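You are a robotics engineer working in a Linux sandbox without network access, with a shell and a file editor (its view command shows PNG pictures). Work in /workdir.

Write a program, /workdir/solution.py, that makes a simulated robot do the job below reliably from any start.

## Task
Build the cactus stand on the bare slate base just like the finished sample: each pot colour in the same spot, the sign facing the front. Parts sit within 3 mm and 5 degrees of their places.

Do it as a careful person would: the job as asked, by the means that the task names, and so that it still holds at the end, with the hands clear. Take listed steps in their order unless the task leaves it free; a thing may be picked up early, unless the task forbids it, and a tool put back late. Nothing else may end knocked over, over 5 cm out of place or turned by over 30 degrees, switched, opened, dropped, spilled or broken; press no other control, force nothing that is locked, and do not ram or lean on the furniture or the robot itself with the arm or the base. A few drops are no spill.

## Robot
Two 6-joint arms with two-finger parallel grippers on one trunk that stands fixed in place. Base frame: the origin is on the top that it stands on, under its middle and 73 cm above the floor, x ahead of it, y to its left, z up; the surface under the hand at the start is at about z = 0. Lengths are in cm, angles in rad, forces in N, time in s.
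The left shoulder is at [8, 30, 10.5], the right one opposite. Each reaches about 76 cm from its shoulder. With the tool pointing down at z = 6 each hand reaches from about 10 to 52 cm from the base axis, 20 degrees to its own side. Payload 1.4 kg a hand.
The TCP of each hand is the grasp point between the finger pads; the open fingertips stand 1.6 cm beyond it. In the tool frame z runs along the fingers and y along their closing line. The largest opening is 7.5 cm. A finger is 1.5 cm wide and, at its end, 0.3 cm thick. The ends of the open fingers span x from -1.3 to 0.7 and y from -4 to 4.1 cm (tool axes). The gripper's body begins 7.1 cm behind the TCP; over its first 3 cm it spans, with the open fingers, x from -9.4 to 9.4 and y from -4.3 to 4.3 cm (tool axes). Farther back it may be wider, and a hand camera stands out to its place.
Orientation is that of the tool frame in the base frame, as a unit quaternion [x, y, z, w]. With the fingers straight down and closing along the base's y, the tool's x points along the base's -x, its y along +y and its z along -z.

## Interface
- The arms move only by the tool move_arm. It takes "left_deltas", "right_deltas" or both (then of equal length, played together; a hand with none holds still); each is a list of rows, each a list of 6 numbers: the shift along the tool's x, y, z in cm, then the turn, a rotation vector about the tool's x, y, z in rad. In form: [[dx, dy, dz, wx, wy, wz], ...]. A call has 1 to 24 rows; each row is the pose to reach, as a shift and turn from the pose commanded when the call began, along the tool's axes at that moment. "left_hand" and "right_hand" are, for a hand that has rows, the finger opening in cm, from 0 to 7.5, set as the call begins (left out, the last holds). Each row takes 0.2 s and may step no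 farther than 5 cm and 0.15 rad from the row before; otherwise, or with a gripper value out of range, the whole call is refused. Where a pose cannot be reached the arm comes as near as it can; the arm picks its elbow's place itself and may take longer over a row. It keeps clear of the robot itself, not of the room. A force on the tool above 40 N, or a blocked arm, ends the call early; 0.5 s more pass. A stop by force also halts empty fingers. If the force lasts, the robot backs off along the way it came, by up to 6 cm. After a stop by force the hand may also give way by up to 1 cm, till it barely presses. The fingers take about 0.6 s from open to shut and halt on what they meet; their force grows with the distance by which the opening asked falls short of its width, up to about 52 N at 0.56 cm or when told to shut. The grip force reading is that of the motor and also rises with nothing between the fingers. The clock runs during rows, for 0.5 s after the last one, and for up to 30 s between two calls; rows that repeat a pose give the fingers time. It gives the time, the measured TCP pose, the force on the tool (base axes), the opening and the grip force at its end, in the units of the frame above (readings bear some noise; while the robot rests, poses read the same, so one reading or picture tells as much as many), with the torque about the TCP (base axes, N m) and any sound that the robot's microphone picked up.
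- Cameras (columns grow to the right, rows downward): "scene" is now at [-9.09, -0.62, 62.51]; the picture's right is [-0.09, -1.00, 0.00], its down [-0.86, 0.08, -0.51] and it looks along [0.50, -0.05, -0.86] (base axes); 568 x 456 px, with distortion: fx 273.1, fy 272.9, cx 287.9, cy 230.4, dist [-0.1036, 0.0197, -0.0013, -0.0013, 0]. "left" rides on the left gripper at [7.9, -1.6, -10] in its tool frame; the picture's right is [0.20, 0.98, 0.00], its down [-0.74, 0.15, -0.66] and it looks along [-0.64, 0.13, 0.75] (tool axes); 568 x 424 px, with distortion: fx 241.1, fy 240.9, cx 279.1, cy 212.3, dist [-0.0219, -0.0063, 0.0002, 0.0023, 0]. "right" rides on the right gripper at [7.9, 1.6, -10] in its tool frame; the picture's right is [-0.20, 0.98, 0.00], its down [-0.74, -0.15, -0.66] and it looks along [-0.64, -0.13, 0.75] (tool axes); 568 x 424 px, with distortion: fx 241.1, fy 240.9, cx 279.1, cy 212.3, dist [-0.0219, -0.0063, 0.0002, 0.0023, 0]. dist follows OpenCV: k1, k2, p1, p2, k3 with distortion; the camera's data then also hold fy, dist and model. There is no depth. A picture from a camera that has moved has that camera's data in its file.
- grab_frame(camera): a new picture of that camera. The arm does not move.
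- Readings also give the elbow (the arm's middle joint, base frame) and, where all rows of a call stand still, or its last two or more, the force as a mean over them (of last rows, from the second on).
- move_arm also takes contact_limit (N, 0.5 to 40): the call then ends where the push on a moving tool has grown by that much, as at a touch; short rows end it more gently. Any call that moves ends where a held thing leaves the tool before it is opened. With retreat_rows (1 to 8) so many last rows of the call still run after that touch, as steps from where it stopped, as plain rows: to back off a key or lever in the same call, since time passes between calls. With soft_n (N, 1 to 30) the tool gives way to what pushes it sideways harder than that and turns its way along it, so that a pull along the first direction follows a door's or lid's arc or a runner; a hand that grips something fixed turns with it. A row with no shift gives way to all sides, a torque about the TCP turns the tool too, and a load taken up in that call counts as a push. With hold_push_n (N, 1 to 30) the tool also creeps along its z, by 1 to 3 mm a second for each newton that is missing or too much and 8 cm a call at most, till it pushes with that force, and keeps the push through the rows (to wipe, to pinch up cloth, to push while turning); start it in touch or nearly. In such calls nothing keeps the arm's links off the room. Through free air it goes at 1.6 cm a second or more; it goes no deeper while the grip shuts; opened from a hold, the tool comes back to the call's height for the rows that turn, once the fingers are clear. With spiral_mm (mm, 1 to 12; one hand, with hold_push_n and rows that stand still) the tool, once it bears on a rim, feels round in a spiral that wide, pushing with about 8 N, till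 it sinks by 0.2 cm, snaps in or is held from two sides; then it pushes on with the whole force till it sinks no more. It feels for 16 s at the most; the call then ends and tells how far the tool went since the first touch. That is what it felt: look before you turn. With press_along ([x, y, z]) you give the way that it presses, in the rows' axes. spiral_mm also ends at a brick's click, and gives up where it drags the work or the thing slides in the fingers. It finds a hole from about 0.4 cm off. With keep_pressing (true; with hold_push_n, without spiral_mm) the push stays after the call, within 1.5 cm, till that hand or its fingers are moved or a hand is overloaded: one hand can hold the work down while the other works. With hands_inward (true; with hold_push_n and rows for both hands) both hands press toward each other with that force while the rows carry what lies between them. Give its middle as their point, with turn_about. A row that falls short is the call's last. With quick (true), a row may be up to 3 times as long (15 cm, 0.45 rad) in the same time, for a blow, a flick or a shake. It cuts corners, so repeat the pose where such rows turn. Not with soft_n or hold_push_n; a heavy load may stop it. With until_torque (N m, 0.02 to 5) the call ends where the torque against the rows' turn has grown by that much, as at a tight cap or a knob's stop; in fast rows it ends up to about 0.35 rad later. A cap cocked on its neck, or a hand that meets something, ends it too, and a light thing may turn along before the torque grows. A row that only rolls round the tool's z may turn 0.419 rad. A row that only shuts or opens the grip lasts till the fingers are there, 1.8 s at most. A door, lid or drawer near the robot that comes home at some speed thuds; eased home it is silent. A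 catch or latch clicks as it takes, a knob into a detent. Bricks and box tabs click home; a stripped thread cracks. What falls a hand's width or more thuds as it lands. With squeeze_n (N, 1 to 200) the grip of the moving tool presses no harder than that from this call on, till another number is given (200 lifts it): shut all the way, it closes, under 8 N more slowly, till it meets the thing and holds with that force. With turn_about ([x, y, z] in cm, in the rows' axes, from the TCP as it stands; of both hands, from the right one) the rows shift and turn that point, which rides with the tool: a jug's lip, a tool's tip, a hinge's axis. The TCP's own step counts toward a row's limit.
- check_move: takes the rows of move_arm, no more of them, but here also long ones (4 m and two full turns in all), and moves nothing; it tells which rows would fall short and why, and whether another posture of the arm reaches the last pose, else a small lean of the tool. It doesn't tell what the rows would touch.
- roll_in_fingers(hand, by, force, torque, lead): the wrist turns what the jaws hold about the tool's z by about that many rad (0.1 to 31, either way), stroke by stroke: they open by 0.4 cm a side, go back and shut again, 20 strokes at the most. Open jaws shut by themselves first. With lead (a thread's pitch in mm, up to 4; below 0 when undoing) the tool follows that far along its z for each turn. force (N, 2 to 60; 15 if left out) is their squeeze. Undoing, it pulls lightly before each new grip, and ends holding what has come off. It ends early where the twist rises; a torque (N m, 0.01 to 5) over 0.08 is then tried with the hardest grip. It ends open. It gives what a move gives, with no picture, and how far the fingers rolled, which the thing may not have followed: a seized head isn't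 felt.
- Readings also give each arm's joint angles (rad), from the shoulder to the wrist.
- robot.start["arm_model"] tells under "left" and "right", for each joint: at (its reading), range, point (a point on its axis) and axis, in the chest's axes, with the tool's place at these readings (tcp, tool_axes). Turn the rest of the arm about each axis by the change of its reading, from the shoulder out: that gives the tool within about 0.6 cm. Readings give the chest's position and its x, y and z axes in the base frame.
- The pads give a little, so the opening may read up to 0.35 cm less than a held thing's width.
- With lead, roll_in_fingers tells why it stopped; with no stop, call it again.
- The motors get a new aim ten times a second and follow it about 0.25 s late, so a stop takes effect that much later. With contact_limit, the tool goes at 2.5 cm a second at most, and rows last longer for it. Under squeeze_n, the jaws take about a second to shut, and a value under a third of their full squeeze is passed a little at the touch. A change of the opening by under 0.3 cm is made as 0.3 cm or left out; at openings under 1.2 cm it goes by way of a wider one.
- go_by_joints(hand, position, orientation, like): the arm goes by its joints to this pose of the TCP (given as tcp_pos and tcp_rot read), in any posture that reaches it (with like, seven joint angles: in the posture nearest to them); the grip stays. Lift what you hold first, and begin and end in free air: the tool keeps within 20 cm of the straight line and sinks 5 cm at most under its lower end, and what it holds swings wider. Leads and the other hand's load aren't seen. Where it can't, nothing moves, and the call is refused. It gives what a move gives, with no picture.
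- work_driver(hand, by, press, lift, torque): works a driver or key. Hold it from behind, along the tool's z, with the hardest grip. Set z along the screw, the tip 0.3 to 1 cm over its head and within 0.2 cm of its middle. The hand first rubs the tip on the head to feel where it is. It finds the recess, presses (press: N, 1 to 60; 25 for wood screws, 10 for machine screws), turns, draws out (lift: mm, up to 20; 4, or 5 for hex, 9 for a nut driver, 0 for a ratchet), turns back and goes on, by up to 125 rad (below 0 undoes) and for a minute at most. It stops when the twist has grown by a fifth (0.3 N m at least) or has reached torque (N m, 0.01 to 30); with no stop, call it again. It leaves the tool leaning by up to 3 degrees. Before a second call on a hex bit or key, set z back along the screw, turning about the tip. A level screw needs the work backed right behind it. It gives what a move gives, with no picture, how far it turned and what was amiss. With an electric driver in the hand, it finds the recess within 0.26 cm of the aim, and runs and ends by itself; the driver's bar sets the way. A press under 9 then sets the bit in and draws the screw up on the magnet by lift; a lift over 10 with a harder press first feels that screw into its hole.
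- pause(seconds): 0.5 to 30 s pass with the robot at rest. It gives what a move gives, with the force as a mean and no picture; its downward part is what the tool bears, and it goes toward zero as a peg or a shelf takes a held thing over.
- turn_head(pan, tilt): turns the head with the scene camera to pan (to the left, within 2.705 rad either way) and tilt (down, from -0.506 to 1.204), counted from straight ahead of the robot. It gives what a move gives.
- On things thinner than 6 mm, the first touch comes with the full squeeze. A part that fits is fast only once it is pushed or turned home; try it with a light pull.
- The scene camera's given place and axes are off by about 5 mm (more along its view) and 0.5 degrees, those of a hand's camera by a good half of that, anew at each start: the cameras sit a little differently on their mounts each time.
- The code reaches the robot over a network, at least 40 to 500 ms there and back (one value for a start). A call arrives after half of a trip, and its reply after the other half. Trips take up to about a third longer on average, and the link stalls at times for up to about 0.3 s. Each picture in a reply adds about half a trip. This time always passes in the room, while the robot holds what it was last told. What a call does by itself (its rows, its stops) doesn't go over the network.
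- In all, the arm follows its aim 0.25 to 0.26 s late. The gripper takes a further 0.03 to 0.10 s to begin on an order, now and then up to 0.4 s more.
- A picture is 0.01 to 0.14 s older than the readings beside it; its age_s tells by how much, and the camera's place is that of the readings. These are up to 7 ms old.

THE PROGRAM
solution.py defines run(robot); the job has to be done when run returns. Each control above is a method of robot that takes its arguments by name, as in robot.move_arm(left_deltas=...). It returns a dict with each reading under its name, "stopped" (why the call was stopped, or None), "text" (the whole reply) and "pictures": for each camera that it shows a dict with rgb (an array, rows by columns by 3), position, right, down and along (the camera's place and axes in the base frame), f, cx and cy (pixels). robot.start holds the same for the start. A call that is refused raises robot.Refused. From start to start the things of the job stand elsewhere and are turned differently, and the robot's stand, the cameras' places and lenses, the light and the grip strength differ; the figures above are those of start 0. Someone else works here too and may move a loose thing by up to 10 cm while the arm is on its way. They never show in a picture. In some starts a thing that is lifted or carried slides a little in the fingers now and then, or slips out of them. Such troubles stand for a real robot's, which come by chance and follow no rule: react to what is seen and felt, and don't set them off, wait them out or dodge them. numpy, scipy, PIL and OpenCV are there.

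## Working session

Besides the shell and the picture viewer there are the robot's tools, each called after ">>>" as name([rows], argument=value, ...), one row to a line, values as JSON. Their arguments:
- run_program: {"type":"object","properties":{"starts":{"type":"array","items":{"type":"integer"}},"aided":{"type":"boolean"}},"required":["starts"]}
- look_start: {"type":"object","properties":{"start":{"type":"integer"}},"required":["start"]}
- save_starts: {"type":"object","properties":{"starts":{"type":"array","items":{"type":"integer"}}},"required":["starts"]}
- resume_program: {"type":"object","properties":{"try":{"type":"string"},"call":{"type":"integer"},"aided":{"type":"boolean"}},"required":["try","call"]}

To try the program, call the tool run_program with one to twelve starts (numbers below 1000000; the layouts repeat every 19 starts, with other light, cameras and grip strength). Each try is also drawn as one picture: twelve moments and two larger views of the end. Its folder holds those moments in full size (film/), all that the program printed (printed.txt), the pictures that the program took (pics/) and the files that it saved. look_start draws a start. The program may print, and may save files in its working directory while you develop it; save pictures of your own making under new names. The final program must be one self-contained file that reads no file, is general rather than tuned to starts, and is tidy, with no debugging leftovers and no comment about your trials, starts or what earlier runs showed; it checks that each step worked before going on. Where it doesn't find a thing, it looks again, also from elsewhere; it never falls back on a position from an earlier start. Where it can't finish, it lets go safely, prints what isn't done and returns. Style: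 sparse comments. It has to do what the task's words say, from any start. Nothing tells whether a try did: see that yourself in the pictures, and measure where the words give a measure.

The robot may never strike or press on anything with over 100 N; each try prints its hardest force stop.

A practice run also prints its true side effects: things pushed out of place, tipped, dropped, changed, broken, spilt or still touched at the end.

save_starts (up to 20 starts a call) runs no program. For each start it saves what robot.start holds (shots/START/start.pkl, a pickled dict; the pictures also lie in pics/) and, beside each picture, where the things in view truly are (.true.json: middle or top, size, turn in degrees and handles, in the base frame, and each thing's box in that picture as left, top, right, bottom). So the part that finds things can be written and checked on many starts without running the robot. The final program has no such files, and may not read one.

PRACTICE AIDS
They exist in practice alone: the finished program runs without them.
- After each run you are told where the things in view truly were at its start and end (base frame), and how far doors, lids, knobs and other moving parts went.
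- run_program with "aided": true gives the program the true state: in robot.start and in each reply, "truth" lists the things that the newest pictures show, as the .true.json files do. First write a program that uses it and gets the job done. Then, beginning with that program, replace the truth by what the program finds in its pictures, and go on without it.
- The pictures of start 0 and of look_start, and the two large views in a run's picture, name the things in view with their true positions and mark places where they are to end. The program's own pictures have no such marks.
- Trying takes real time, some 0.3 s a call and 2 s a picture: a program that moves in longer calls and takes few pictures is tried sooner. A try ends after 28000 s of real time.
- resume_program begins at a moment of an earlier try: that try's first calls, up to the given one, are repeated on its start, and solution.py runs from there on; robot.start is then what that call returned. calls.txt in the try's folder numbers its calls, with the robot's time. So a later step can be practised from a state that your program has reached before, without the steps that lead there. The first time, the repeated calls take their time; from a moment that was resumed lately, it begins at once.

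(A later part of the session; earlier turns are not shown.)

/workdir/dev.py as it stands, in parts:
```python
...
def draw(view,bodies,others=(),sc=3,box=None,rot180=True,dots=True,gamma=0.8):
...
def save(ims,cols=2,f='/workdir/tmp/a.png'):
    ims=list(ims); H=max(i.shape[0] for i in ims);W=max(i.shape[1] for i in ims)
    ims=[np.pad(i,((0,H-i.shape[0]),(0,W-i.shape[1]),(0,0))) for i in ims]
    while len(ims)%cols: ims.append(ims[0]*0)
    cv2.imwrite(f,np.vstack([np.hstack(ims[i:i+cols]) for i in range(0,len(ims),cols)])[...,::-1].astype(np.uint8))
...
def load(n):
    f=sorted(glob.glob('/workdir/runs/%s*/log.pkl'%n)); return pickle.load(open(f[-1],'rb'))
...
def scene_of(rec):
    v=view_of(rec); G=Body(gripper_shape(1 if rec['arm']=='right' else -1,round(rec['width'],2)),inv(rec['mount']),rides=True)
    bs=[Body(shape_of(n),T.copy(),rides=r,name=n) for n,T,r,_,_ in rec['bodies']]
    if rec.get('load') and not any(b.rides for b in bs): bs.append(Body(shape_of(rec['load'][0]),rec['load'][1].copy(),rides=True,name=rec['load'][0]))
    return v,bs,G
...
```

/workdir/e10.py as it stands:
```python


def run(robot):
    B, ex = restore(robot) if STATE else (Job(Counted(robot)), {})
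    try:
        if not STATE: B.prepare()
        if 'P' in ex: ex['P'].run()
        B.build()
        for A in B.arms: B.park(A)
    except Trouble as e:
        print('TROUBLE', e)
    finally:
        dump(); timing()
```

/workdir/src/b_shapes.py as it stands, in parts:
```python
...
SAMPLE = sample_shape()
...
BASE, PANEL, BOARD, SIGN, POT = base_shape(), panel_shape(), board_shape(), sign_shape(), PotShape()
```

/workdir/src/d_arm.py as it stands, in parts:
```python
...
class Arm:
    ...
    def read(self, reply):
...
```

>>> run_program(starts=[19,21,30,25])

```text
start 19: the program ran to its end; ended at 458 s after 281 calls; force stops 0; side effects: none; picture: runs/025_start19/film.png
truly, at the start (base frame, cm): bare slate base middle [25.5, -10.6, 0.8], turned -88.0 degrees; stepped side panel middle [44.8, 9.5, 7.2], turned -90.0 degrees; stepped side panel middle [44.8, 4.5, 7.2], turned -90.0 degrees; plant shelf board middle [8.3, -7.2, 0.4], turned 98.0 degrees; plant shelf board middle [26.4, 5.5, 0.4], turned -59.0 degrees; plant shelf board middle [34.9, 7.5, 0.4], turned -84.0 degrees; red-potted cactus middle [19.4, -23.7, 1.5], turned -116.0 degrees; pink-potted cactus middle [15.0, -17.7, 2.3], turned -87.0 degrees; yellow-potted cactus middle [28.0, -26.0, 1.7], turned -133.0 degrees; blue-potted cactus middle [30.2, -30.9, 1.5], turned -61.0 degrees; black-potted cactus middle [37.3, -18.5, 2.3], turned -165.0 degrees; white-potted cactus middle [35.6, -27.3, 2.0], turned -75.0 degrees; little shop sign middle [41.5, -7.5, 1.7], turned -90.0 degrees; white eaves frame middle [42.3, 25.5, 0.4], turned -90.0 degrees; gold finial middle [41.6, 35.5, 1.3], turned 90.0 degrees; glazed roof middle [27.3, 26.0, 3.2], turned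 -90.0 degrees
truly, at the end (base frame, cm): bare slate base middle [25.5, -10.6, 0.8], turned -88.0 degrees; stepped side panel middle [25.9, -4.8, 7.5], turned -88.0 degrees; stepped side panel middle [26.3, -16.4, 7.5], turned -88.0 degrees; plant shelf board middle [8.3, -7.2, 0.4], turned 98.0 degrees; plant shelf board middle [26.4, 5.5, 0.4], turned -59.0 degrees; plant shelf board middle [34.9, 7.5, 0.4], turned -84.0 degrees; red-potted cactus middle [19.4, -23.7, 1.5], turned -116.0 degrees; pink-potted cactus middle [15.0, -17.7, 2.3], turned -87.0 degrees; yellow-potted cactus middle [28.0, -26.0, 1.7], turned -133.0 degrees; blue-potted cactus middle [30.2, -30.9, 1.5], turned -61.0 degrees; black-potted cactus middle [37.3, -18.5, 2.3], turned -165.0 degrees; white-potted cactus middle [35.6, -27.3, 2.0], turned -75.0 degrees; little shop sign middle [41.5, -7.5, 1.7], turned -90.0 degrees; brick plinth middle [29.5, 42.0, 1.0], turned -90.0 degrees; glazed roof middle [27.3, 26.0, 3.2], turned -90.0 degrees; seedling trough middle [41.3, 42.3, 1.1], turned -90.0 degrees
truly, parts that move: brown mailer left inner wall turns from 90 (shut) to 0 (open) degrees: 0 at the start, 0 to 0 on the way, 0 at the end; brown mailer left lid wing turns from 90 (shut) to 0 (open) degrees: 0 at the start, 0 to 0 on the way, 0 at the end; brown mailer left back ear turns from 90 (shut) to 0 (open) degrees: 0 at the start, 0 to 0 on the way, 0 at the end
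board: the board 3 wasn't gripped
board: the right arm stopped: it fell short
board: the board 3 wasn't gripped
board: the right arm stopped: it fell short
board: the board 3 wasn't gripped
TROUBLE the board couldn't be put in its place
wall 616 cpu 74 {'move_arm': (197, 407), 'go_by_joints': (4, 4), 'turn_head': (4, 4), 'grab_frame': (76, 126)}

start 21: the program ran to its end; ended at 1366 s after 838 calls; force stops 0; side effects: none; picture: runs/025_start21/film.png
truly, at the start (base frame, cm): bare slate base middle [31.4, -9.5, 0.8], turned -96.0 degrees; stepped side panel middle [44.8, 9.5, 7.2], turned -90.0 degrees; stepped side panel middle [44.8, 4.5, 7.2], turned -90.0 degrees; plant shelf board middle [13.7, -12.2, 0.4], turned 118.0 degrees; plant shelf board middle [19.2, 8.7, 0.4], turned 24.0 degrees; plant shelf board middle [35.2, 8.5, 0.4], turned 81.0 degrees; red-potted cactus middle [23.0, -21.3, 1.5], turned 26.0 degrees; pink-potted cactus middle [15.7, -27.6, 2.3], turned -71.0 degrees; yellow-potted cactus middle [26.9, -25.3, 1.7], turned -81.0 degrees; blue-potted cactus middle [27.0, -30.3, 1.5], turned -64.0 degrees; black-potted cactus middle [39.5, -23.8, 2.3], turned 99.0 degrees; white-potted cactus middle [45.7, -24.3, 2.0], turned 165.0 degrees; little shop sign middle [41.5, -7.5, 1.7], turned -90.0 degrees; white eaves frame middle [42.3, 25.5, 0.4], turned -90.0 degrees; gold finial middle [41.6, 35.5, 1.3], turned 90.0 degrees; glazed roof middle [27.3, 26.0, 3.2], turned -90.0 degrees
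truly, at the end (base frame, cm): bare slate base middle [31.4, -9.5, 0.8], turned -96.0 degrees; stepped side panel middle [32.6, -3.8, 7.5], turned -96.0 degrees; stepped side panel middle [31.4, -15.3, 7.5], turned -96.0 degrees; plant shelf board middle [31.3, -9.4, 6.4], turned 84.0 degrees; plant shelf board middle [34.4, -9.8, 8.8], turned 84.0 degrees; plant shelf board middle [28.0, -9.1, 4.0], turned 84.0 degrees; red-potted cactus middle [31.1, -11.8, 7.8], turned 93.0 degrees; pink-potted cactus middle [34.6, -7.5, 11.0], turned -12.0 degrees; yellow-potted cactus middle [26.9, -25.3, 1.7], turned -81.0 degrees; blue-potted cactus middle [28.3, -6.8, 5.4], turned -91.0 degrees; black-potted cactus middle [34.1, -12.2, 11.0], turned 82.0 degrees; white-potted cactus middle [31.5, -7.0, 8.3], turned 152.0 degrees; little shop sign middle [41.5, -7.5, 1.7], turned -90.0 degrees; green cactus kit middle [24.3, -43.0, 0.9], turned -88.0 degrees; orange crate kit middle [32.3, -43.0, 0.9], turned -88.0 degrees; brick plinth middle [29.5, 42.0, 1.0], turned -90.0 degrees
truly, parts that move: brown mailer left inner wall turns from 90 (shut) to 0 (open) degrees: 0 at the start, 0 to 0 on the way, 0 at the end; brown mailer left lid wing turns from 90 (shut) to 0 (open) degrees: 0 at the start, 0 to 0 on the way, 0 at the end; brown mailer left back ear turns from 90 (shut) to 0 (open) degrees: 0 at the start, 0 to 0 on the way, 0 at the end; brown mailer left wall top turns from 90 (shut) to 0 (open) degrees: 0 at the start, 0 to 0 on the way, 0 at the end
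pot: the left arm stopped: it fell short
pot: the pot 6 wasn't gripped
pot: the pot 8 wasn't gripped
pot: the pot 7 doesn't go in
pot: the right arm stopped: it fell short
pot: the right arm stopped: it fell short
pot: the right arm stopped: it fell short
pot: the right arm stopped: it fell short
TROUBLE the pot couldn't be put in its place
wall 1711 cpu 183 {'move_arm': (638, 1192), 'go_by_joints': (6, 7), 'turn_head': (8, 10), 'grab_frame': (186, 320)}

start 30: the program ran to its end; ended at 177 s after 78 calls; force stops 0; side effects: none; picture: runs/025_start30/film.png
truly, at the start (base frame, cm): bare slate base middle [31.5, -10.8, 0.8], turned -84.0 degrees; stepped side panel middle [44.8, 9.5, 7.2], turned -90.0 degrees; stepped side panel middle [44.8, 4.5, 7.2], turned -90.0 degrees; plant shelf board middle [25.7, 6.2, 0.4], turned 61.0 degrees; plant shelf board middle [35.0, 9.6, 0.4], turned 94.0 degrees; plant shelf board middle [12.7, -2.7, 0.4], turned 127.0 degrees; red-potted cactus middle [12.5, -14.1, 1.5], turned 113.0 degrees; pink-potted cactus middle [14.0, -27.1, 2.3], turned -71.0 degrees; yellow-potted cactus middle [17.0, -22.7, 1.7], turned -82.0 degrees; blue-potted cactus middle [41.9, -22.9, 1.5], turned -78.0 degrees; black-potted cactus middle [43.1, -18.7, 2.3], turned -22.0 degrees; white-potted cactus middle [23.2, -30.6, 2.0], turned -6.0 degrees; little shop sign middle [41.5, -7.5, 1.7], turned -90.0 degrees; white eaves frame middle [42.3, 25.5, 0.4], turned -90.0 degrees; gold finial middle [41.6, 35.5, 1.3], turned 90.0 degrees; finished sample stand middle [46.0, -36.2, 7.5], turned -109.0 degrees
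truly, at the end (base frame, cm): bare slate base middle [31.5, -10.8, 0.8], turned -84.0 degrees; stepped side panel middle [44.8, 9.5, 7.2], turned -90.0 degrees; stepped side panel middle [44.8, 4.5, 7.2], turned -90.0 degrees; plant shelf board middle [25.7, 6.2, 0.4], turned 61.0 degrees; plant shelf board middle [35.0, 9.6, 0.4], turned 94.0 degrees; plant shelf board middle [12.7, -2.7, 0.4], turned 127.0 degrees; red-potted cactus middle [12.5, -14.1, 1.5], turned 113.0 degrees; pink-potted cactus middle [14.0, -27.1, 2.3], turned -71.0 degrees; yellow-potted cactus middle [17.0, -22.7, 1.7], turned -82.0 degrees; blue-potted cactus middle [41.9, -22.9, 1.5], turned -78.0 degrees; black-potted cactus middle [43.1, -18.7, 2.3], turned -22.0 degrees; white-potted cactus middle [23.2, -30.6, 2.0], turned -6.0 degrees; little shop sign middle [41.5, -7.5, 1.7], turned -90.0 degrees; green cactus kit middle [24.3, -43.0, 0.9], turned -88.0 degrees; orange crate kit middle [32.3, -43.0, 0.9], turned -88.0 degrees; brown mailer left inner wall middle [10.8, -51.6, 0.2], turned to 0.0 degrees (shut 90.0, open 0.0)
truly, parts that move: brown mailer left inner wall turns from 90 (shut) to 0 (open) degrees: 0 at the start, 0 to 0 on the way, 0 at the end; brown mailer left lid wing turns from 90 (shut) to 0 (open) degrees: 0 at the start, 0 to 0 on the way, 0 at the end; brown mailer left wall top turns from 90 (shut) to 0 (open) degrees: 0 at the start, 0 to 0 on the way, 0 at the end
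TROUBLE not all pots can be found
wall 216 cpu 38 {'move_arm': (38, 113), 'go_by_joints': (2, 3), 'turn_head': (4, 5), 'grab_frame': (34, 55)}

start 25: the program ran to its end; ended at 815 s after 543 calls; force stops 0; side effects: none; picture: runs/025_start25/film.png
truly, at the start (base frame, cm): bare slate base middle [31.0, -8.4, 0.8], turned -99.0 degrees; stepped side panel middle [44.8, 9.5, 7.2], turned -90.0 degrees; stepped side panel middle [44.8, 4.5, 7.2], turned -90.0 degrees; plant shelf board middle [10.2, 7.8, 0.4], turned -8.0 degrees; plant shelf board middle [13.6, -8.8, 0.4], turned 74.0 degrees; plant shelf board middle [44.0, 14.5, 0.4], turned -175.0 degrees; red-potted cactus middle [24.6, -23.5, 1.5], turned -107.0 degrees; pink-potted cactus middle [20.6, -14.9, 2.3], turned -171.0 degrees; yellow-potted cactus middle [29.7, -25.5, 1.7], turned -73.0 degrees; blue-potted cactus middle [17.0, -20.4, 1.5], turned -39.0 degrees; black-potted cactus middle [34.9, -23.7, 2.3], turned -44.0 degrees; white-potted cactus middle [28.3, -33.4, 2.0], turned -27.0 degrees; little shop sign middle [41.5, -7.5, 1.7], turned -90.0 degrees; white eaves frame middle [42.3, 25.5, 0.4], turned -90.0 degrees; finished sample stand middle [45.7, -34.4, 7.5], turned -102.0 degrees; gold finial middle [41.6, 35.5, 1.3], turned 90.0 degrees
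truly, at the end (base frame, cm): bare slate base middle [31.1, -8.4, 0.8], turned -99.0 degrees; stepped side panel middle [32.6, -2.8, 7.5], turned -99.0 degrees; stepped side panel middle [30.7, -14.2, 7.5], turned -99.0 degrees; plant shelf board middle [30.9, -8.4, 6.4], turned -99.0 degrees; plant shelf board middle [34.1, -8.9, 8.8], turned 81.0 degrees; plant shelf board middle [27.8, -7.9, 4.0], turned 81.0 degrees; red-potted cactus middle [30.5, -10.8, 7.8], turned -95.0 degrees; pink-potted cactus middle [34.5, -6.5, 11.0], turned -108.0 degrees; yellow-potted cactus middle [27.4, -10.3, 5.6], turned -93.0 degrees; blue-potted cactus middle [28.2, -5.5, 5.4], turned 28.0 degrees; black-potted cactus middle [33.6, -11.3, 11.0], turned -65.0 degrees; white-potted cactus middle [31.3, -6.1, 8.3], turned -27.0 degrees; little shop sign middle [36.4, -9.2, 13.6], turned -99.0 degrees; green cactus kit middle [24.3, -43.0, 0.9], turned -88.0 degrees; brown mailer left inner wall middle [10.8, -51.6, 0.2], turned to 0.0 degrees (shut 90.0, open 0.0); brick plinth middle [29.5, 42.0, 1.0], turned -90.0 degrees
truly, parts that move: brown mailer left inner wall turns from 90 (shut) to 0 (open) degrees: 0 at the start, 0 to 0 on the way, 0 at the end; brown mailer left wall top turns from 90 (shut) to 0 (open) degrees: 0 at the start, 0 to 0 on the way, 0 at the end; brown mailer left lid wing turns from 90 (shut) to 0 (open) degrees: 0 at the start, 0 to 0 on the way, 0 at the end; brown mailer left back ear turns from 90 (shut) to 0 (open) degrees: 0 at the start, 0 to 0 on the way, 0 at the end
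pot: the pot 8 wasn't gripped
pot: the pot 10 wasn't gripped
wall 1244 cpu 138 {'move_arm': (367, 827), 'go_by_joints': (2, 2), 'turn_head': (3, 2), 'grab_frame': (171, 274)}
```

```bash
cd /workdir; for d in runs/025*; do echo $d; grep -E "TROUBLE|plan |placed|sample|inspect" $d/log.txt | cut -c1-170; done
```

```text
runs/025_start19
0 survey  things=[('rack', 44.0, 7.0, -1), ('panel 1', 44.0, 9.5, -1), ('panel 2', 44.0, 4.5, -1), ('holder', 41.8, -7.5, -1), ('sign', 41.8, -7.5, -1), ('base', 25.7, -1
17 sample r score=0.98 d=[-0.11,0.14,-0.25,-0.01,0.01,0.07] tints=[[3.13,0.24,0.32],
18 inspect pot 6 r score=0.79 d=[-0.1,0.02,-0.03] tint=[2.99,0.68,0.75]
19 inspect pot 7 r score=0.77 d=[-1.,-0.23,-0.14] tint=[2.62,-0.18,-0.16]
20 inspect pot 9 r score=0.78 d=[-0.59,0.02,-0.02] tint=[3.11,0.66,0.15]
21 inspect pot 10 r score=0.75 d=[-0.32,0.04,0.02] tint=[3.36,0.35,0.47]
22 inspect pot 11 r score=0.96 d=[-0.18,-0.15,-0.07] tint=[2.86,-0.58,-0.42]
23 inspect pot 8 r score=0.86 d=[-0.33,-0.12,0.03] tint=[3.33,0.02,-0.01]
24 inspect pot 12 r score=0.35 d=[0.01,-0.3,0.04] tint=[3.58,0.25,0.12]
26 plan ('panel', 1) panel 1 l cost=0.03 lean=20. turn=0.
54 placed panel 1 l score=0.76 d=[0.,0.01,0.01,0.06,0.29,0.13] n=307.
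56 plan ('panel', -1) panel 2 r cost=0.3 lean=27. turn=0.
143 placed panel 2 r score=0.84 d=[0.02,-0.02,-0.01,-0.15,0.06,-0.17] n=202.
145 plan ('board', 0) board 3 r cost=2.17 lean=40. turn=0.
152 TROUBLE the board 3 wasn't gripped 
154 survey  things=[('rack', 44.0, 7.0, -1), ('holder', 41.8, -7.5, -1), ('sign', 41.8, -7.5, -1), ('base', 26.0, -10.5, 3), ('sample', 55.0, -28.1, -26), ('panel 1', 26.
155 plan ('board', 0) board 3 r cost=2.17 lean=40. turn=0.
156 TROUBLE the right arm stopped: it fell short 
158 survey  things=[('rack', 44.0, 7.0, -1), ('holder', 41.8, -7.5, -1), ('sign', 41.8, -7.5, -1), ('base', 26.0, -10.5, 3), ('sample', 55.0, -28.1, -26), ('panel 1', 26.
159 plan ('board', 0) board 3 r cost=2.17 lean=40. turn=0.
166 TROUBLE the board 3 wasn't gripped 
168 TROUBLE the right arm stopped: it fell short 
170 survey  things=[('rack', 44.0, 7.0, -1), ('holder', 41.8, -7.5, -1), ('sign', 41.8, -7.5, -1), ('base', 26.0, -10.5, 3), ('sample', 55.0, -28.1, -26), ('panel 1', 26.
171 plan ('board', 0) board 3 r cost=2.17 lean=40. turn=0.
178 TROUBLE the board 3 wasn't gripped 
runs/025_start21
0 survey  things=[('rack', 43.2, 7.8, -1), ('panel 1', 43.3, 10.2, -1), ('panel 2', 43.2, 5.3, -1), ('holder', 41.0, -6.8, -1), ('sign', 41.0, -6.8, -1), ('base', 31.0, -
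17 sample r score=0.93 d=[0.36,-0.12,0.1,-0.,-0.,-0.] tints=[[3.07,0.15,0.26],
18 inspect pot 6 r score=0.7 d=[-0.01,-0.19,-0.] tint=[3.18,0.32,0.41]
19 inspect pot 8 r score=0.74 d=[0.08,-0.24,-0.02] tint=[2.79,0.37,0.64]
20 inspect pot 11 r score=0.87 d=[0.13,-0.27,-0.02] tint=[2.69,-0.67,-0.48]
21 inspect pot 12 r score=0.42 d=[-0.24,-0.55,0.02] tint=[3.33,0.22,0.08]
22 inspect pot 7 r score=0.84 d=[0.31,-0.33,0.04] tint=[3.06,0.43,0.07]
23 inspect pot 9 r score=0.75 d=[-0.02,-0.16,-0.02] tint=[2.56,-0.36,-0.29]
24 inspect pot 10 r score=0.74 d=[0.21,-0.36,0.06] tint=[3.21,-0.12,-0.12]
25 inspect pot 13 r score=0.53 d=[0.44,-1.14,0.08] tint=[2.93,-0.03,-0.44]
27 plan ('panel', 1) panel 1 l cost=0.03 lean=20. turn=0.
56 placed panel 1 l score=0.78 d=[-0.02,-0.01,0.02,-0.06,0.3,-0.01] n=282.
58 plan ('panel', -1) panel 2 r cost=0.3 lean=27. turn=0.
92 placed panel 2 r score=0.87 d=[0.04,-0.01,-0.02,-0.08,-0.17,-0.05] n=214.
94 plan ('board', 0) board 5 l cost=0. lean=14. turn=0.
122 placed board 5 l score=0.89 d=[0.01,-0.02,-0.03,-0.12,-0.44,0.01] n=245.
124 plan ('board', 1) board 3 r cost=0.3 lean=20. turn=0.
145 placed board 3 r score=0.87 d=[-0.,0.,-0.,0.01,-0.01,0.05] n=245.
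147 plan ('board', 2) board 4 r cost=0. lean=14. turn=0.
167 placed board 4 r score=0.84 d=[0.,0.01,-0.02,0.17,-0.08,0.1] n=245.
169 plan ('pot', 2, 1) pot 6 l cost=6.69 lean=42. turn=0.
179 plan ('pot', 2, 1) pot 6 r cost=1.75 lean=24. turn=0.
180 TROUBLE the left arm stopped: it fell short 
182 survey  things=[('rack', 43.2, 7.8, -1), ('holder', 41.0, -6.8, -1), ('sign', 41.0, -6.8, -1), ('base', 31.3, -8.5, -6), ('sample', 56.3, -26.7, -9), ('panel 1', 32.6
183 plan ('pot', 2, 1) pot 6 r cost=1.75 lean=24. turn=0.
190 TROUBLE the pot 6 wasn't gripped 
192 survey  things=[('rack', 43.2, 7.8, -1), ('holder', 41.0, -6.8, -1), ('sign', 41.0, -6.8, -1), ('base', 31.3, -8.5, -6), ('sample', 56.3, -26.7, -9), ('panel 1', 32.6
193 plan ('pot', 2, 1) pot 6 r cost=1.75 lean=24. turn=0.
217 placed pot 6 r score=0.97 d=[-0.05,-0.04,0.06,-0.35,-1.52,-0.] n=114.
219 plan ('pot', 2, -1) pot 9 r cost=1.58 lean=24. turn=0.
248 placed pot 9 r score=0.88 d=[-0.02,-0.04,0.04,-0.33,-1.65,0.] n=115.
250 plan ('pot', 1, 1) pot 10 r cost=1.58 lean=24. turn=0.
295 placed pot 10 r score=0.96 d=[-0.05,0.06,0.06,0.4,-0.96,0.] n=114.
297 plan ('pot', 1, -1) pot 8 l cost=1.59 lean=24. turn=0.
304 TROUBLE the pot 8 wasn't gripped 
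306 survey  things=[('rack', 43.2, 7.8, -1), ('holder', 41.0, -6.8, -1), ('sign', 41.0, -6.8, -1), ('base', 31.4, -8.6, -6), ('sample', 56.3, -26.7, -9), ('panel 1', 32.7
307 plan ('pot', 1, -1) pot 8 l cost=1.59 lean=24. turn=0.
336 placed pot 8 l score=0.89 d=[0.01,-0.03,0.09,-0.65,-1.29,-0.] n=115.
338 plan ('pot', 0, 1) pot 11 r cost=1.77 lean=24. turn=0.
368 placed pot 11 r score=0.86 d=[-0.02,-0.04,0.01,0.4,-0.4,-0.] n=115.
370 plan ('pot', 0, -1) pot 7 r cost=1.6 lean=24. turn=0.
541 TROUBLE the pot 7 doesn't go in 
543 survey  things=[('rack', 43.2, 7.8, -1), ('holder', 41.0, -6.8, -1), ('sign', 41.0, -6.8, -1), ('base', 31.1, -8.8, -6), ('sample', 56.3, -26.7, -9), ('panel 1', 32.3
544 inspect pot 24 r score=0.9 d=[0.26,0.09,0.07] tint=[3.1,0.57,0.08]
545 plan ('pot', 0, -1) pot 24 r cost=1.58 lean=24. turn=0.
546 TROUBLE the right arm stopped: it fell short 
548 survey  things=[('rack', 43.2, 7.8, -1), ('holder', 41.0, -6.8, -1), ('sign', 41.0, -6.8, -1), ('base', 31.1, -8.8, -6), ('sample', 56.3, -26.7, -9), ('panel 1', 32.3
549 plan ('pot', 0, -1) pot 24 r cost=1.58 lean=24. turn=0.
552 TROUBLE the right arm stopped: it fell short 
554 survey  things=[('rack', 43.2, 7.8, -1), ('holder', 41.0, -6.8, -1), ('sign', 41.0, -6.8, -1), ('base', 31.1, -8.8, -6), ('sample', 56.3, -26.7, -9), ('panel 1', 32.3
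555 plan ('pot', 0, -1) pot 24 r cost=1.58 lean=24. turn=0.
558 TROUBLE the right arm stopped: it fell short 
560 survey  things=[('rack', 43.2, 7.8, -1), ('holder', 41.0, -6.8, -1), ('sign', 41.0, -6.8, -1), ('base', 31.1, -8.8, -6), ('sample', 56.3, -26.7, -9), ('panel 1', 32.3
561 plan ('pot', 0, -1) pot 24 r cost=1.58 lean=24. turn=0.
564 TROUBLE the right arm stopped: it fell short 
runs/025_start25
0 survey  things=[('rack', 43.2, 7.2, -1), ('panel 1', 43.3, 9.7, -1), ('panel 2', 43.2, 4.8, -1), ('holder', 41.2, -7.2, -1), ('sign', 41.2, -7.2, -1), ('base', 30.9, -8
17 sample r score=0.99 d=[0.29,-0.19,-0.17,-0.01,0.01,0.01] tints=[[3.09,0.09,0.24],
18 inspect pot 6 r score=0.85 d=[-0.17,-0.29,-0.11] tint=[2.96,0.38,0.71]
19 inspect pot 8 r score=0.82 d=[-0.17,-0.53,-0.05] tint=[3.39,0.1,0.33]
20 inspect pot 9 r score=0.82 d=[-0.26,-0.4,-0.02] tint=[3.14,0.48,0.03]
21 inspect pot 10 r score=0.89 d=[0.06,-0.25,-0.08] tint=[3.2,-0.41,-0.21]
22 inspect pot 11 r score=0.9 d=[-0.16,-0.37,-0.07] tint=[3.42,0.01,-0.04]
23 inspect pot 7 r score=0.82 d=[-0.23,-0.25,-0.05] tint=[2.62,-0.41,-0.31]
25 plan ('panel', 1) panel 1 l cost=0.03 lean=20. turn=0.
59 placed panel 1 l score=0.83 d=[0.04,0.01,-0.05,-0.01,0.04,0.04] n=311.
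61 plan ('panel', -1) panel 2 l cost=0.3 lean=27. turn=0.
103 placed panel 2 l score=0.8 d=[0.04,0.03,-0.04,0.3,-0.14,0.15] n=299.
105 plan ('board', 0) board 5 l cost=3.94 lean=14. turn=0.
134 placed board 5 l score=0.87 d=[0.01,-0.,-0.01,-0.,-0.36,0.01] n=243.
136 plan ('board', 1) board 3 r cost=0.3 lean=20. turn=0.
161 placed board 3 r score=0.87 d=[0.,-0.01,0.01,-0.06,-0.11,-0.03] n=241.
163 plan ('board', 2) board 4 r cost=0. lean=14. turn=0.
192 placed board 4 r score=0.88 d=[0.,0.02,-0.03,0.22,0.34,0.07] n=241.
194 plan ('pot', 2, 1) pot 8 l cost=1.57 lean=24. turn=0.
201 TROUBLE the pot 8 wasn't gripped 
203 survey  things=[('rack', 43.2, 7.2, -1), ('holder', 41.2, -7.2, -1), ('sign', 41.2, -7.2, -1), ('base', 31.2, -7.9, -9), ('sample', 46.0, -34.2, -11), ('panel 1', 32.
204 plan ('pot', 2, 1) pot 8 l cost=1.57 lean=24. turn=0.
233 placed pot 8 l score=0.84 d=[-0.01,0.03,0.07,-0.04,-1.55,-0.] n=115.
235 plan ('pot', 2, -1) pot 7 r cost=1.56 lean=24. turn=0.
260 placed pot 7 r score=0.91 d=[-0.05,-0.02,0.03,0.02,-1.44,-0.] n=113.
262 plan ('pot', 1, 1) pot 11 r cost=1.6 lean=24. turn=0.
286 placed pot 11 r score=0.98 d=[-0.05,-0.04,0.08,0.08,-1.32,0.] n=113.
288 plan ('pot', 1, -1) pot 6 r cost=1.92 lean=24. turn=0.
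317 placed pot 6 r score=0.9 d=[-0.02,-0.01,0.03,0.32,-1.61,0.] n=113.
319 plan ('pot', 0, 1) pot 10 l cost=1.58 lean=24. turn=0.
326 TROUBLE the pot 10 wasn't gripped 
328 survey  things=[('rack', 43.2, 7.2, -1), ('holder', 41.2, -7.2, -1), ('sign', 41.2, -7.2, -1), ('base', 31.2, -8.0, -8), ('sample', 46.0, -34.2, -11), ('panel 1', 32.
329 plan ('pot', 0, 1) pot 10 l cost=1.58 lean=24. turn=0.
364 placed pot 10 l score=0.67 d=[-0.01,-0.02,0.02,-0.13,0.13,-0.] n=114.
366 plan ('pot', 0, -1) pot 9 r cost=1.6 lean=24. turn=0.
395 placed pot 9 r score=0.95 d=[-0.02,-0.05,0.07,0.37,-1.19,-0.] n=114.
397 plan ('sign',) sign r cost=2.37 lean=38. turn=0.
452 placed sign r score=0.93 d=[-0.04,-0.1,0.04,0.15,0.75,0.03] n=206.
runs/025_start30
0 survey  things=[('rack', 43.8, 7.5, -1), ('panel 1', 43.8, 10.0, -1), ('panel 2', 43.7, 5.0, -1), ('holder', 41.5, -7.2, -1), ('sign', 41.5, -7.2, -1), ('base', 31.5, -
17 sample r score=0.98 d=[0.39,-0.08,-0.04,-0.,0.,0.] tints=[[3.09,0.27,0.35],
18 inspect pot 6 r score=0.65 d=[0.17,-0.21,-0.01] tint=[3.36,0.39,0.51]
19 inspect pot 7 r score=0.55 d=[0.05,-0.14,-0.01] tint=[3.24,0.95,0.29]
20 inspect pot 8 r score=0.78 d=[0.31,-0.17,-0.03] tint=[2.99,0.78,0.82]
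21 inspect pot 10 r score=0.87 d=[-0.15,-0.06,0.05] tint=[3.44,0.1,0.05]
22 inspect pot 7 r score=0.62 d=[0.1,-0.05,-0.01] tint=[3.19,0.96,0.29]
23 inspect pot 9 r score=0.54 d=[-0.74,-0.18,-0.11] tint=[2.62,-0.17,-0.12]
24 inspect pot 11 r score=0.66 d=[-0.4,-0.05,-0.06] tint=[2.78,-0.57,-0.39]
25 inspect pot 11 r score=0.55 d=[0.04,-0.08,-0.11] tint=[2.78,-0.57,-0.39]
26 inspect pot 12 r score=0.42 d=[1.28,0.14,0.08] tint=[3.6,0.09,-0.09]
27 inspect pot 13 r score=0.36 d=[-0.72,-1.13,-0.06] tint=[3.66,0.29,0.18]
28 inspect pot 14 r score=0.41 d=[-2.21,-1.42,-0.14] tint=[2.82,0.17,-0.29]
29 inspect pot 13 r score=0.28 d=[0.43,-0.29,-0.] tint=[3.64,0.3,0.18]
30 inspect pot 14 r score=0.34 d=[-0.16,0.,-0.] tint=[3.87,0.09,0.01]
31 inspect pot 14 r score=0.45 d=[0.36,-1.05,-0.02] tint=[3.79,0.11,0.01]
32 survey  things=[('rack', 43.8, 7.5, -1), ('panel 1', 43.8, 10.0, -1), ('panel 2', 43.7, 5.0, -1), ('holder', 41.5, -7.2, -1), ('sign', 41.5, -7.2, -1), ('base', 31.5, 
33 survey  things=[('rack', 43.8, 7.5, -1), ('panel 1', 43.8, 10.0, -1), ('panel 2', 43.7, 5.0, -1), ('holder', 41.5, -7.2, -1), ('sign', 41.5, -7.2, -1), ('base', 31.5, 
34 survey  things=[('rack', 43.8, 7.5, -1), ('panel 1', 43.8, 10.0, -1), ('panel 2', 43.7, 5.0, -1), ('holder', 41.5, -7.2, -1), ('sign', 41.5, -7.2, -1), ('base', 31.5, 
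35 survey  things=[('rack', 43.8, 7.5, -1), ('panel 1', 43.8, 10.0, -1), ('panel 2', 43.7, 5.0, -1), ('holder', 41.5, -7.2, -1), ('sign', 41.5, -7.2, -1), ('base', 31.5, 
36 survey  things=[('rack', 43.8, 7.5, -1), ('panel 1', 43.8, 10.0, -1), ('panel 2', 43.7, 5.0, -1), ('holder', 41.5, -7.2, -1), ('sign', 41.5, -7.2, -1), ('base', 31.5, 
37 inspect pot 16 r score=0.39 d=[-1.26,-2.17,-0.03] tint=[3.17,0.45,0.21]
38 inspect pot 17 r score=0.33 d=[-0.97,0.83,0.02] tint=[3.48,0.1,0.06]
39 inspect pot 18 r score=0.21 d=[-0.45,-0.42,-0.03] tint=[3.66,0.31,0.18]
40 inspect pot 19 r score=0.36 d=[-0.48,-0.32,-0.03] tint=[3.7,0.25,0.16]
41 inspect pot 18 r score=0.26 d=[-0.68,-0.71,-0.06] tint=[3.66,0.28,0.17]
42 inspect pot 19 r score=0.49 d=[0.18,-0.19,-0.01] tint=[3.66,0.24,0.16]
43 inspect pot 19 r score=0.44 d=[0.17,-0.2,0.01] tint=[3.71,0.25,0.16]
```

```bash
cd /workdir
python - <<'E'
exec(open('dev.py').read())
def shape_of(n):
    for k,s in (('base',BASE),('panel',PANEL),('board',BOARD),('sign',SIGN),('sample',SAMPLE)):
        if n.startswith(k): return s
    return POT
L=load('025_start30')
ims=[]
for i in (18,19,20,21,22,23,24,25):
    v,bs,G=scene_of(L[i]); im=draw(v,bs,[G],sc=7,box='auto'); ims.append(im)
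L=load('025_start21')
for i in (18,19,23,24):
    v,bs,G=scene_of(L[i]); im=draw(v,bs,[G],sc=7,box='auto'); ims.append(im)
save(ims,4)
E
grep -h -B7 "wasn't gripped" runs/025_start25/log.txt runs/025_start21/log.txt | cut -c1-150 | grep -E "grip|part" | head -20
```

```text
195 part pot 8 l score=0.73 d=[-0.88,0.53,0.03,-0.,-0.,0.] n=133.
196 part pot 8 l score=0.75 d=[0.24,-0.35,0.06,0.,0.,0.] n=135.
198 part pot 8 l score=0.67 d=[0.16,0.02,0.08,-0.,-0.,-0.] n=135.
200 grip l w=2.63 e=[0.04,-0.03,-0.11,0.15,0.2,-0.67] f=[-0.3,1.9,-0.9]
201 TROUBLE the pot 8 wasn't gripped 
320 part pot 10 l score=0.72 d=[-0.25,0.4,-0.12,-0.,-0.,0.] n=133.
321 part pot 10 l score=0.75 d=[0.3,-0.35,0.06,0.,0.,0.] n=135.
323 part pot 10 l score=0.72 d=[0.07,0.1,0.13,-0.,0.,0.] n=135.
325 grip l w=2.52 e=[-0.08,-0.03,0.11,-0.11,0.25,-0.37] f=[-1.2,2.7,0.1]
326 TROUBLE the pot 10 wasn't gripped 
184 part pot 6 r score=0.92 d=[-0.12,0.25,0.07,-0.,-0.,0.] n=133.
185 part pot 6 r score=0.9 d=[-0.09,0.01,-0.04,0.,-0.01,0.] n=135.
187 part pot 6 r score=0.93 d=[0.05,0.04,0.04,0.,-0.01,-0.] n=135.
189 grip r w=2.9 e=[-0.02,0.,0.08,-0.24,0.13,-0.06] f=[0.5,0.6,0.3]
190 TROUBLE the pot 6 wasn't gripped 
298 part pot 8 l score=0.74 d=[-0.26,0.31,0.02,0.,-0.01,0.] n=133.
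299 part pot 8 l score=0.77 d=[0.26,-0.45,0.04,0.,-0.,0.] n=135.
301 part pot 8 l score=0.76 d=[0.07,0.1,-0.03,-0.,-0.,-0.] n=135.
303 grip l w=2.64 e=[-0.04,-0.02,0.16,-0.23,0.02,0.27] f=[0.2,-3.3,0.]
304 TROUBLE the pot 8 wasn't gripped 
```

View /workdir/tmp/a.png

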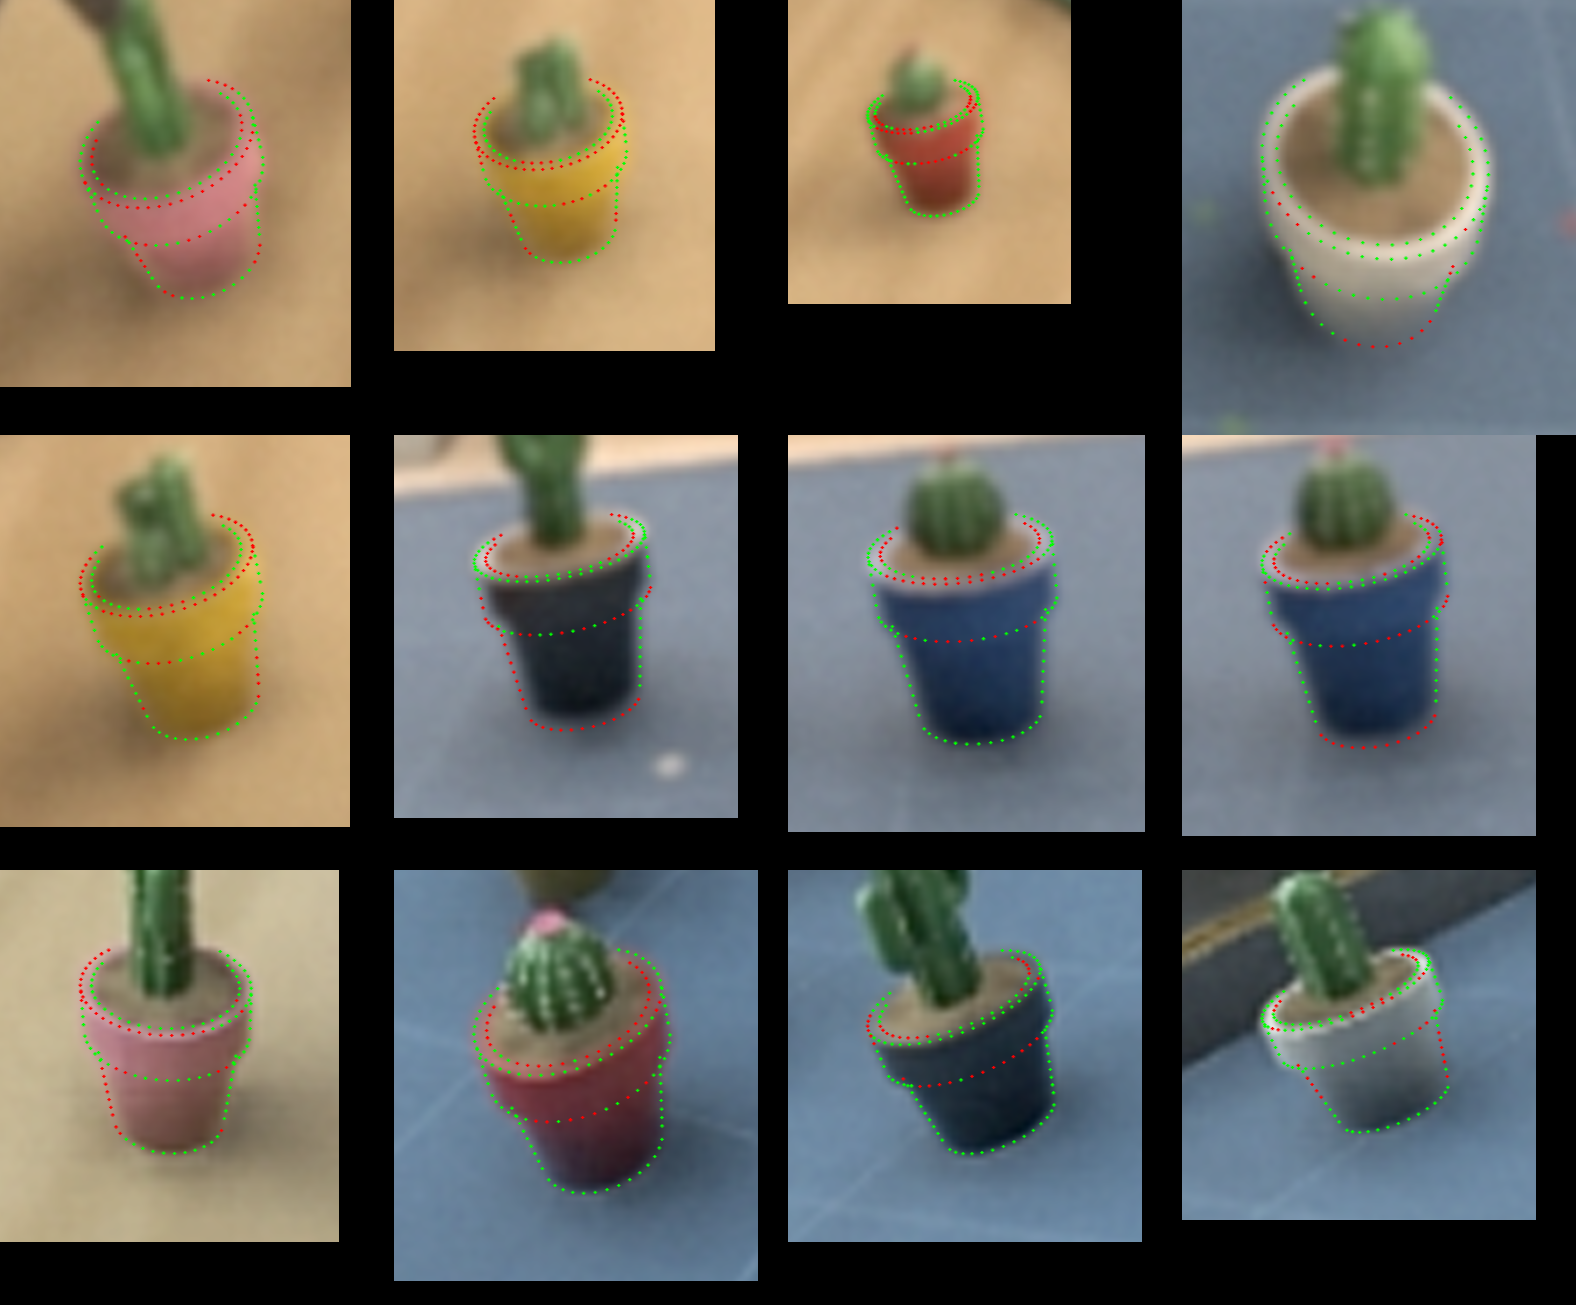

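View /workdir/runs/025_start25/film.png

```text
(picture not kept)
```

```bash
cd /workdir && grep -h "grip " runs/025_start2[15]/log.txt | cut -d' ' -f3,4 | tr '\n' ' '; python - <<'E'
exec(open('dev.py').read())
L=load('025_start21')
for i in list(range(176,181))+list(range(544,553)):
    r=L[i]; print(i,r['tag'],r['arm'],r.get('motor',0),r['aim']-r['motor'] if 'aim' in r else '', r['tool'][:3,3] if 'tool' in r else '')
for i in range(372,400): print(i,L[i]['tag'],{k:np.round(v,2) for k,v in L[i]['kw'].items() if k in('e','f','score','d')}, (L[i]['aim']-L[i]['motor']).round(3) if L[i]['tag'] in('tap',) else '')
E
ls runs/025_start21/*.pkl | tr '\n' ' ' | sed 's#runs/025_start21/##g'
```

```text
l w=0.33 r w=0.33 l w=2.9 r w=2.89 r w=2.9 l w=1.96 r w=2.9 r w=2.14 r w=2.03 r w=2.12 l w=2.64 l w=2.04 r w=2.05 r w=2.05 l w=0.34 l w=0.33 l w=2.92 r w=2.9 r w=2.89 l w=2.63 l w=1.95 r w=1.92 r w=1.92 r w=1.94 l w=2.52 l w=1.94 r w=1.96 r w=0.3 176 load left [ 1.295  0.891  0.986  0.7    1.022 -0.668] [ 0.001 -0.004 -0.012  0.004  0.004 -0.   ] [ 15.389 -25.594   3.318]
177 load left [1.241 0.94  0.872 0.868 2.116 0.843] [-0.001 -0.036  0.006 -0.027  0.023  0.005] [ 29.496 -20.405   3.434]
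178 settle left [1.242 0.934 0.927 0.799 2.119 0.846] [-0.001 -0.001  0.012 -0.02   0.028  0.015] [ 29.645 -20.696   2.503]
179 plan ('pot', 2, 1) pot 6 right [-0.855 -0.355  1.752  1.446  1.575 -0.003] [-0.005 -0.012  0.014  0.005  0.012  0.016] [ 17.773 -43.493  21.263]
180 TROUBLE the left arm stopped: it fell short None 0  
544 inspect pot 24 right [-0.648 -0.446  2.45   1.237  0.604 -1.667] [ 0.136 -0.125  0.038 -0.127  0.154  0.179] [ 22.898 -28.789   8.84 ]
545 plan ('pot', 0, -1) pot 24 right [-0.648 -0.446  2.45   1.237  0.604 -1.667] [ 0.136 -0.125  0.038 -0.127  0.154  0.179] [ 22.898 -28.789   8.84 ]
546 TROUBLE the right arm stopped: it fell short None 0  
547 snapshot 811 trouble None 0  
548 survey None 0  
549 plan ('pot', 0, -1) pot 24 right [-0.853 -0.358  1.755  1.455  1.569 -0.005] [ 0.002  0.007 -0.022 -0.004  0.012  0.015] [ 17.669 -43.203  21.183]
550 part pot 24 right [ 0.227 -0.556  2.347  0.926  1.534 -0.07 ] [ 0.009 -0.006  0.017 -0.019 -0.001 -0.012] [ 24.209 -24.992   9.847]
551 part pot 24 right [ 0.215 -0.495  2.405  0.854  1.536 -0.071] [-0.023  0.052  0.1   -0.151 -0.009 -0.024] [ 24.414 -25.172   7.385]
552 TROUBLE the right arm stopped: it fell short None 0  
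372 part pot 7 {'score': np.float64(0.95), 'd': array([-0.01, -0.05, -0.  ,  0.  , -0.  , -0.  ])} 
373 settle {'e': array([ 1.27, -0.08, -5.19, -0.03, -8.4 , -0.78])} 
374 part pot 7 {'score': np.float64(0.85), 'd': array([ 0.46,  0.06,  0.24, -0.  ,  0.01,  0.  ])} 
375 settle {'e': array([ 1.8 , -0.04, -2.72, -0.01, -7.04, -0.72])} 
376 grip {'e': array([ 1.88, -0.05, -2.66, -0.01, -7.04, -0.72]), 'f': array([-0.9, -0.5, -2.7])} 
377 load {'score': np.float64(0.37), 'd': array([-2.56, -0.01, -1.23,  0.27, -8.77,  0.  ])} 
378 load {'score': np.float64(0.65), 'd': array([ 0.53,  0.03, -0.11, -0.06,  9.04,  0.  ])} 
379 stand {'score': np.float64(0.89), 'd': array([-0.15, -0.43, -0.05, -0.68,  0.35, -0.18])} 
380 snapshot 495 hover {} 
381 load {'score': np.float64(0.59), 'd': array([ 0.02, -0.  ,  0.13, -0.02,  8.99, -0.  ])} 
382 stand {'score': np.float64(0.9), 'd': array([-0.1 ,  0.16, -0.01,  0.15,  0.16,  0.03])} 
383 settle {'e': array([ 0.92,  0.11, -4.15, -0.2 , -8.81,  0.25])} 
384 settle {'e': array([ 0.31,  0.39, -3.98,  0.25, -5.65,  3.41])} 
385 load {'score': np.float64(0.56), 'd': array([ 0.38,  0.02,  0.04, -0.22, -0.78,  0.  ])} 
386 stand {'score': np.float64(0.9), 'd': array([ 0.1 ,  0.12,  0.04,  0.19, -0.12,  0.04])} 
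387 settle {'e': array([-0.05,  0.5 , -3.98,  0.66, -4.99,  3.46])} 
388 settle {'e': array([ 0.18,  0.22, -4.  , -0.18, -3.93,  5.52])} 
389 load {'score': np.float64(0.57), 'd': array([-0.42,  0.  , -0.91, -0.13,  7.12,  0.  ])} 
390 stand {'score': np.float64(0.9), 'd': array([ 0.01,  0.03,  0.02,  0.07, -0.03,  0.06])} 
391 settle {'e': array([  1.  ,   0.24,  -2.99,  -0.53, -11.02,   5.5 ])} 
392 settle {'e': array([ 0.23,  0.27, -3.86, -0.05, -6.87,  6.75])} 
393 aligned {'e': array([ 0.26, -0.22,  4.59,  0.55,  6.66, -6.78]), 'f': array([ 0.6, -0.3,  0.7])} 
394 tap {'e': array([ -0.39,  -1.44,   3.68, -10.26,  11.04,  -7.21]), 'f': array([-1.4, -4.1, -2.9])} [-0.003  0.018  0.139 -0.158 -0.011 -0.001]
395 tap {'e': array([ -0.82,  -1.38,   3.35, -10.44,  12.25,  -7.1 ]), 'f': array([ 0. , -3.6, -1.2])} [-0.003  0.019  0.146 -0.166 -0.01  -0.001]
396 tap {'e': array([ -1.36,  -1.18,   3.02, -10.23,  13.62,  -6.88]), 'f': array([-0.2, -1.2,  2.1])} [-0.005  0.025  0.154 -0.165 -0.01  -0.003]
397 load {'score': np.float64(0.66), 'd': array([ 0.47, -0.01, -0.1 , -0.19,  7.55,  0.  ])} 
398 stand {'score': np.float64(0.91), 'd': array([-0.11, -0.04, -0.06, -0.11,  0.32,  0.07])} 
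399 settle {'e': array([ 0.23,  0.04, -4.04, -0.36, -7.33,  0.27])} 
log.pkl snap_047_panel_1.pkl snap_063_hover.pkl snap_082_panel_-1.pkl snap_100_hover.pkl snap_130_board_0.pkl snap_145_hover.pkl snap_167_board_1.pkl snap_183_hover.pkl snap_194_board_2.pkl snap_208_hover.pkl snap_218_pot_2_1.pkl snap_249_trouble.pkl snap_265_trouble.pkl snap_281_hover.pkl snap_293_pot_2_-1.pkl snap_306_hover.pkl snap_323_pot_1_1.pkl snap_336_hover.pkl snap_367_pot_1_-1.pkl snap_386_trouble.pkl snap_403_hover.pkl snap_439_pot_0_1.pkl snap_456_hover.pkl snap_472_pot_0_-1.pkl snap_495_hover.pkl snap_805_trouble.pkl snap_811_trouble.pkl snap_820_trouble.pkl snap_829_trouble.pkl snap_838_trouble.pkl steps.pkl 
```

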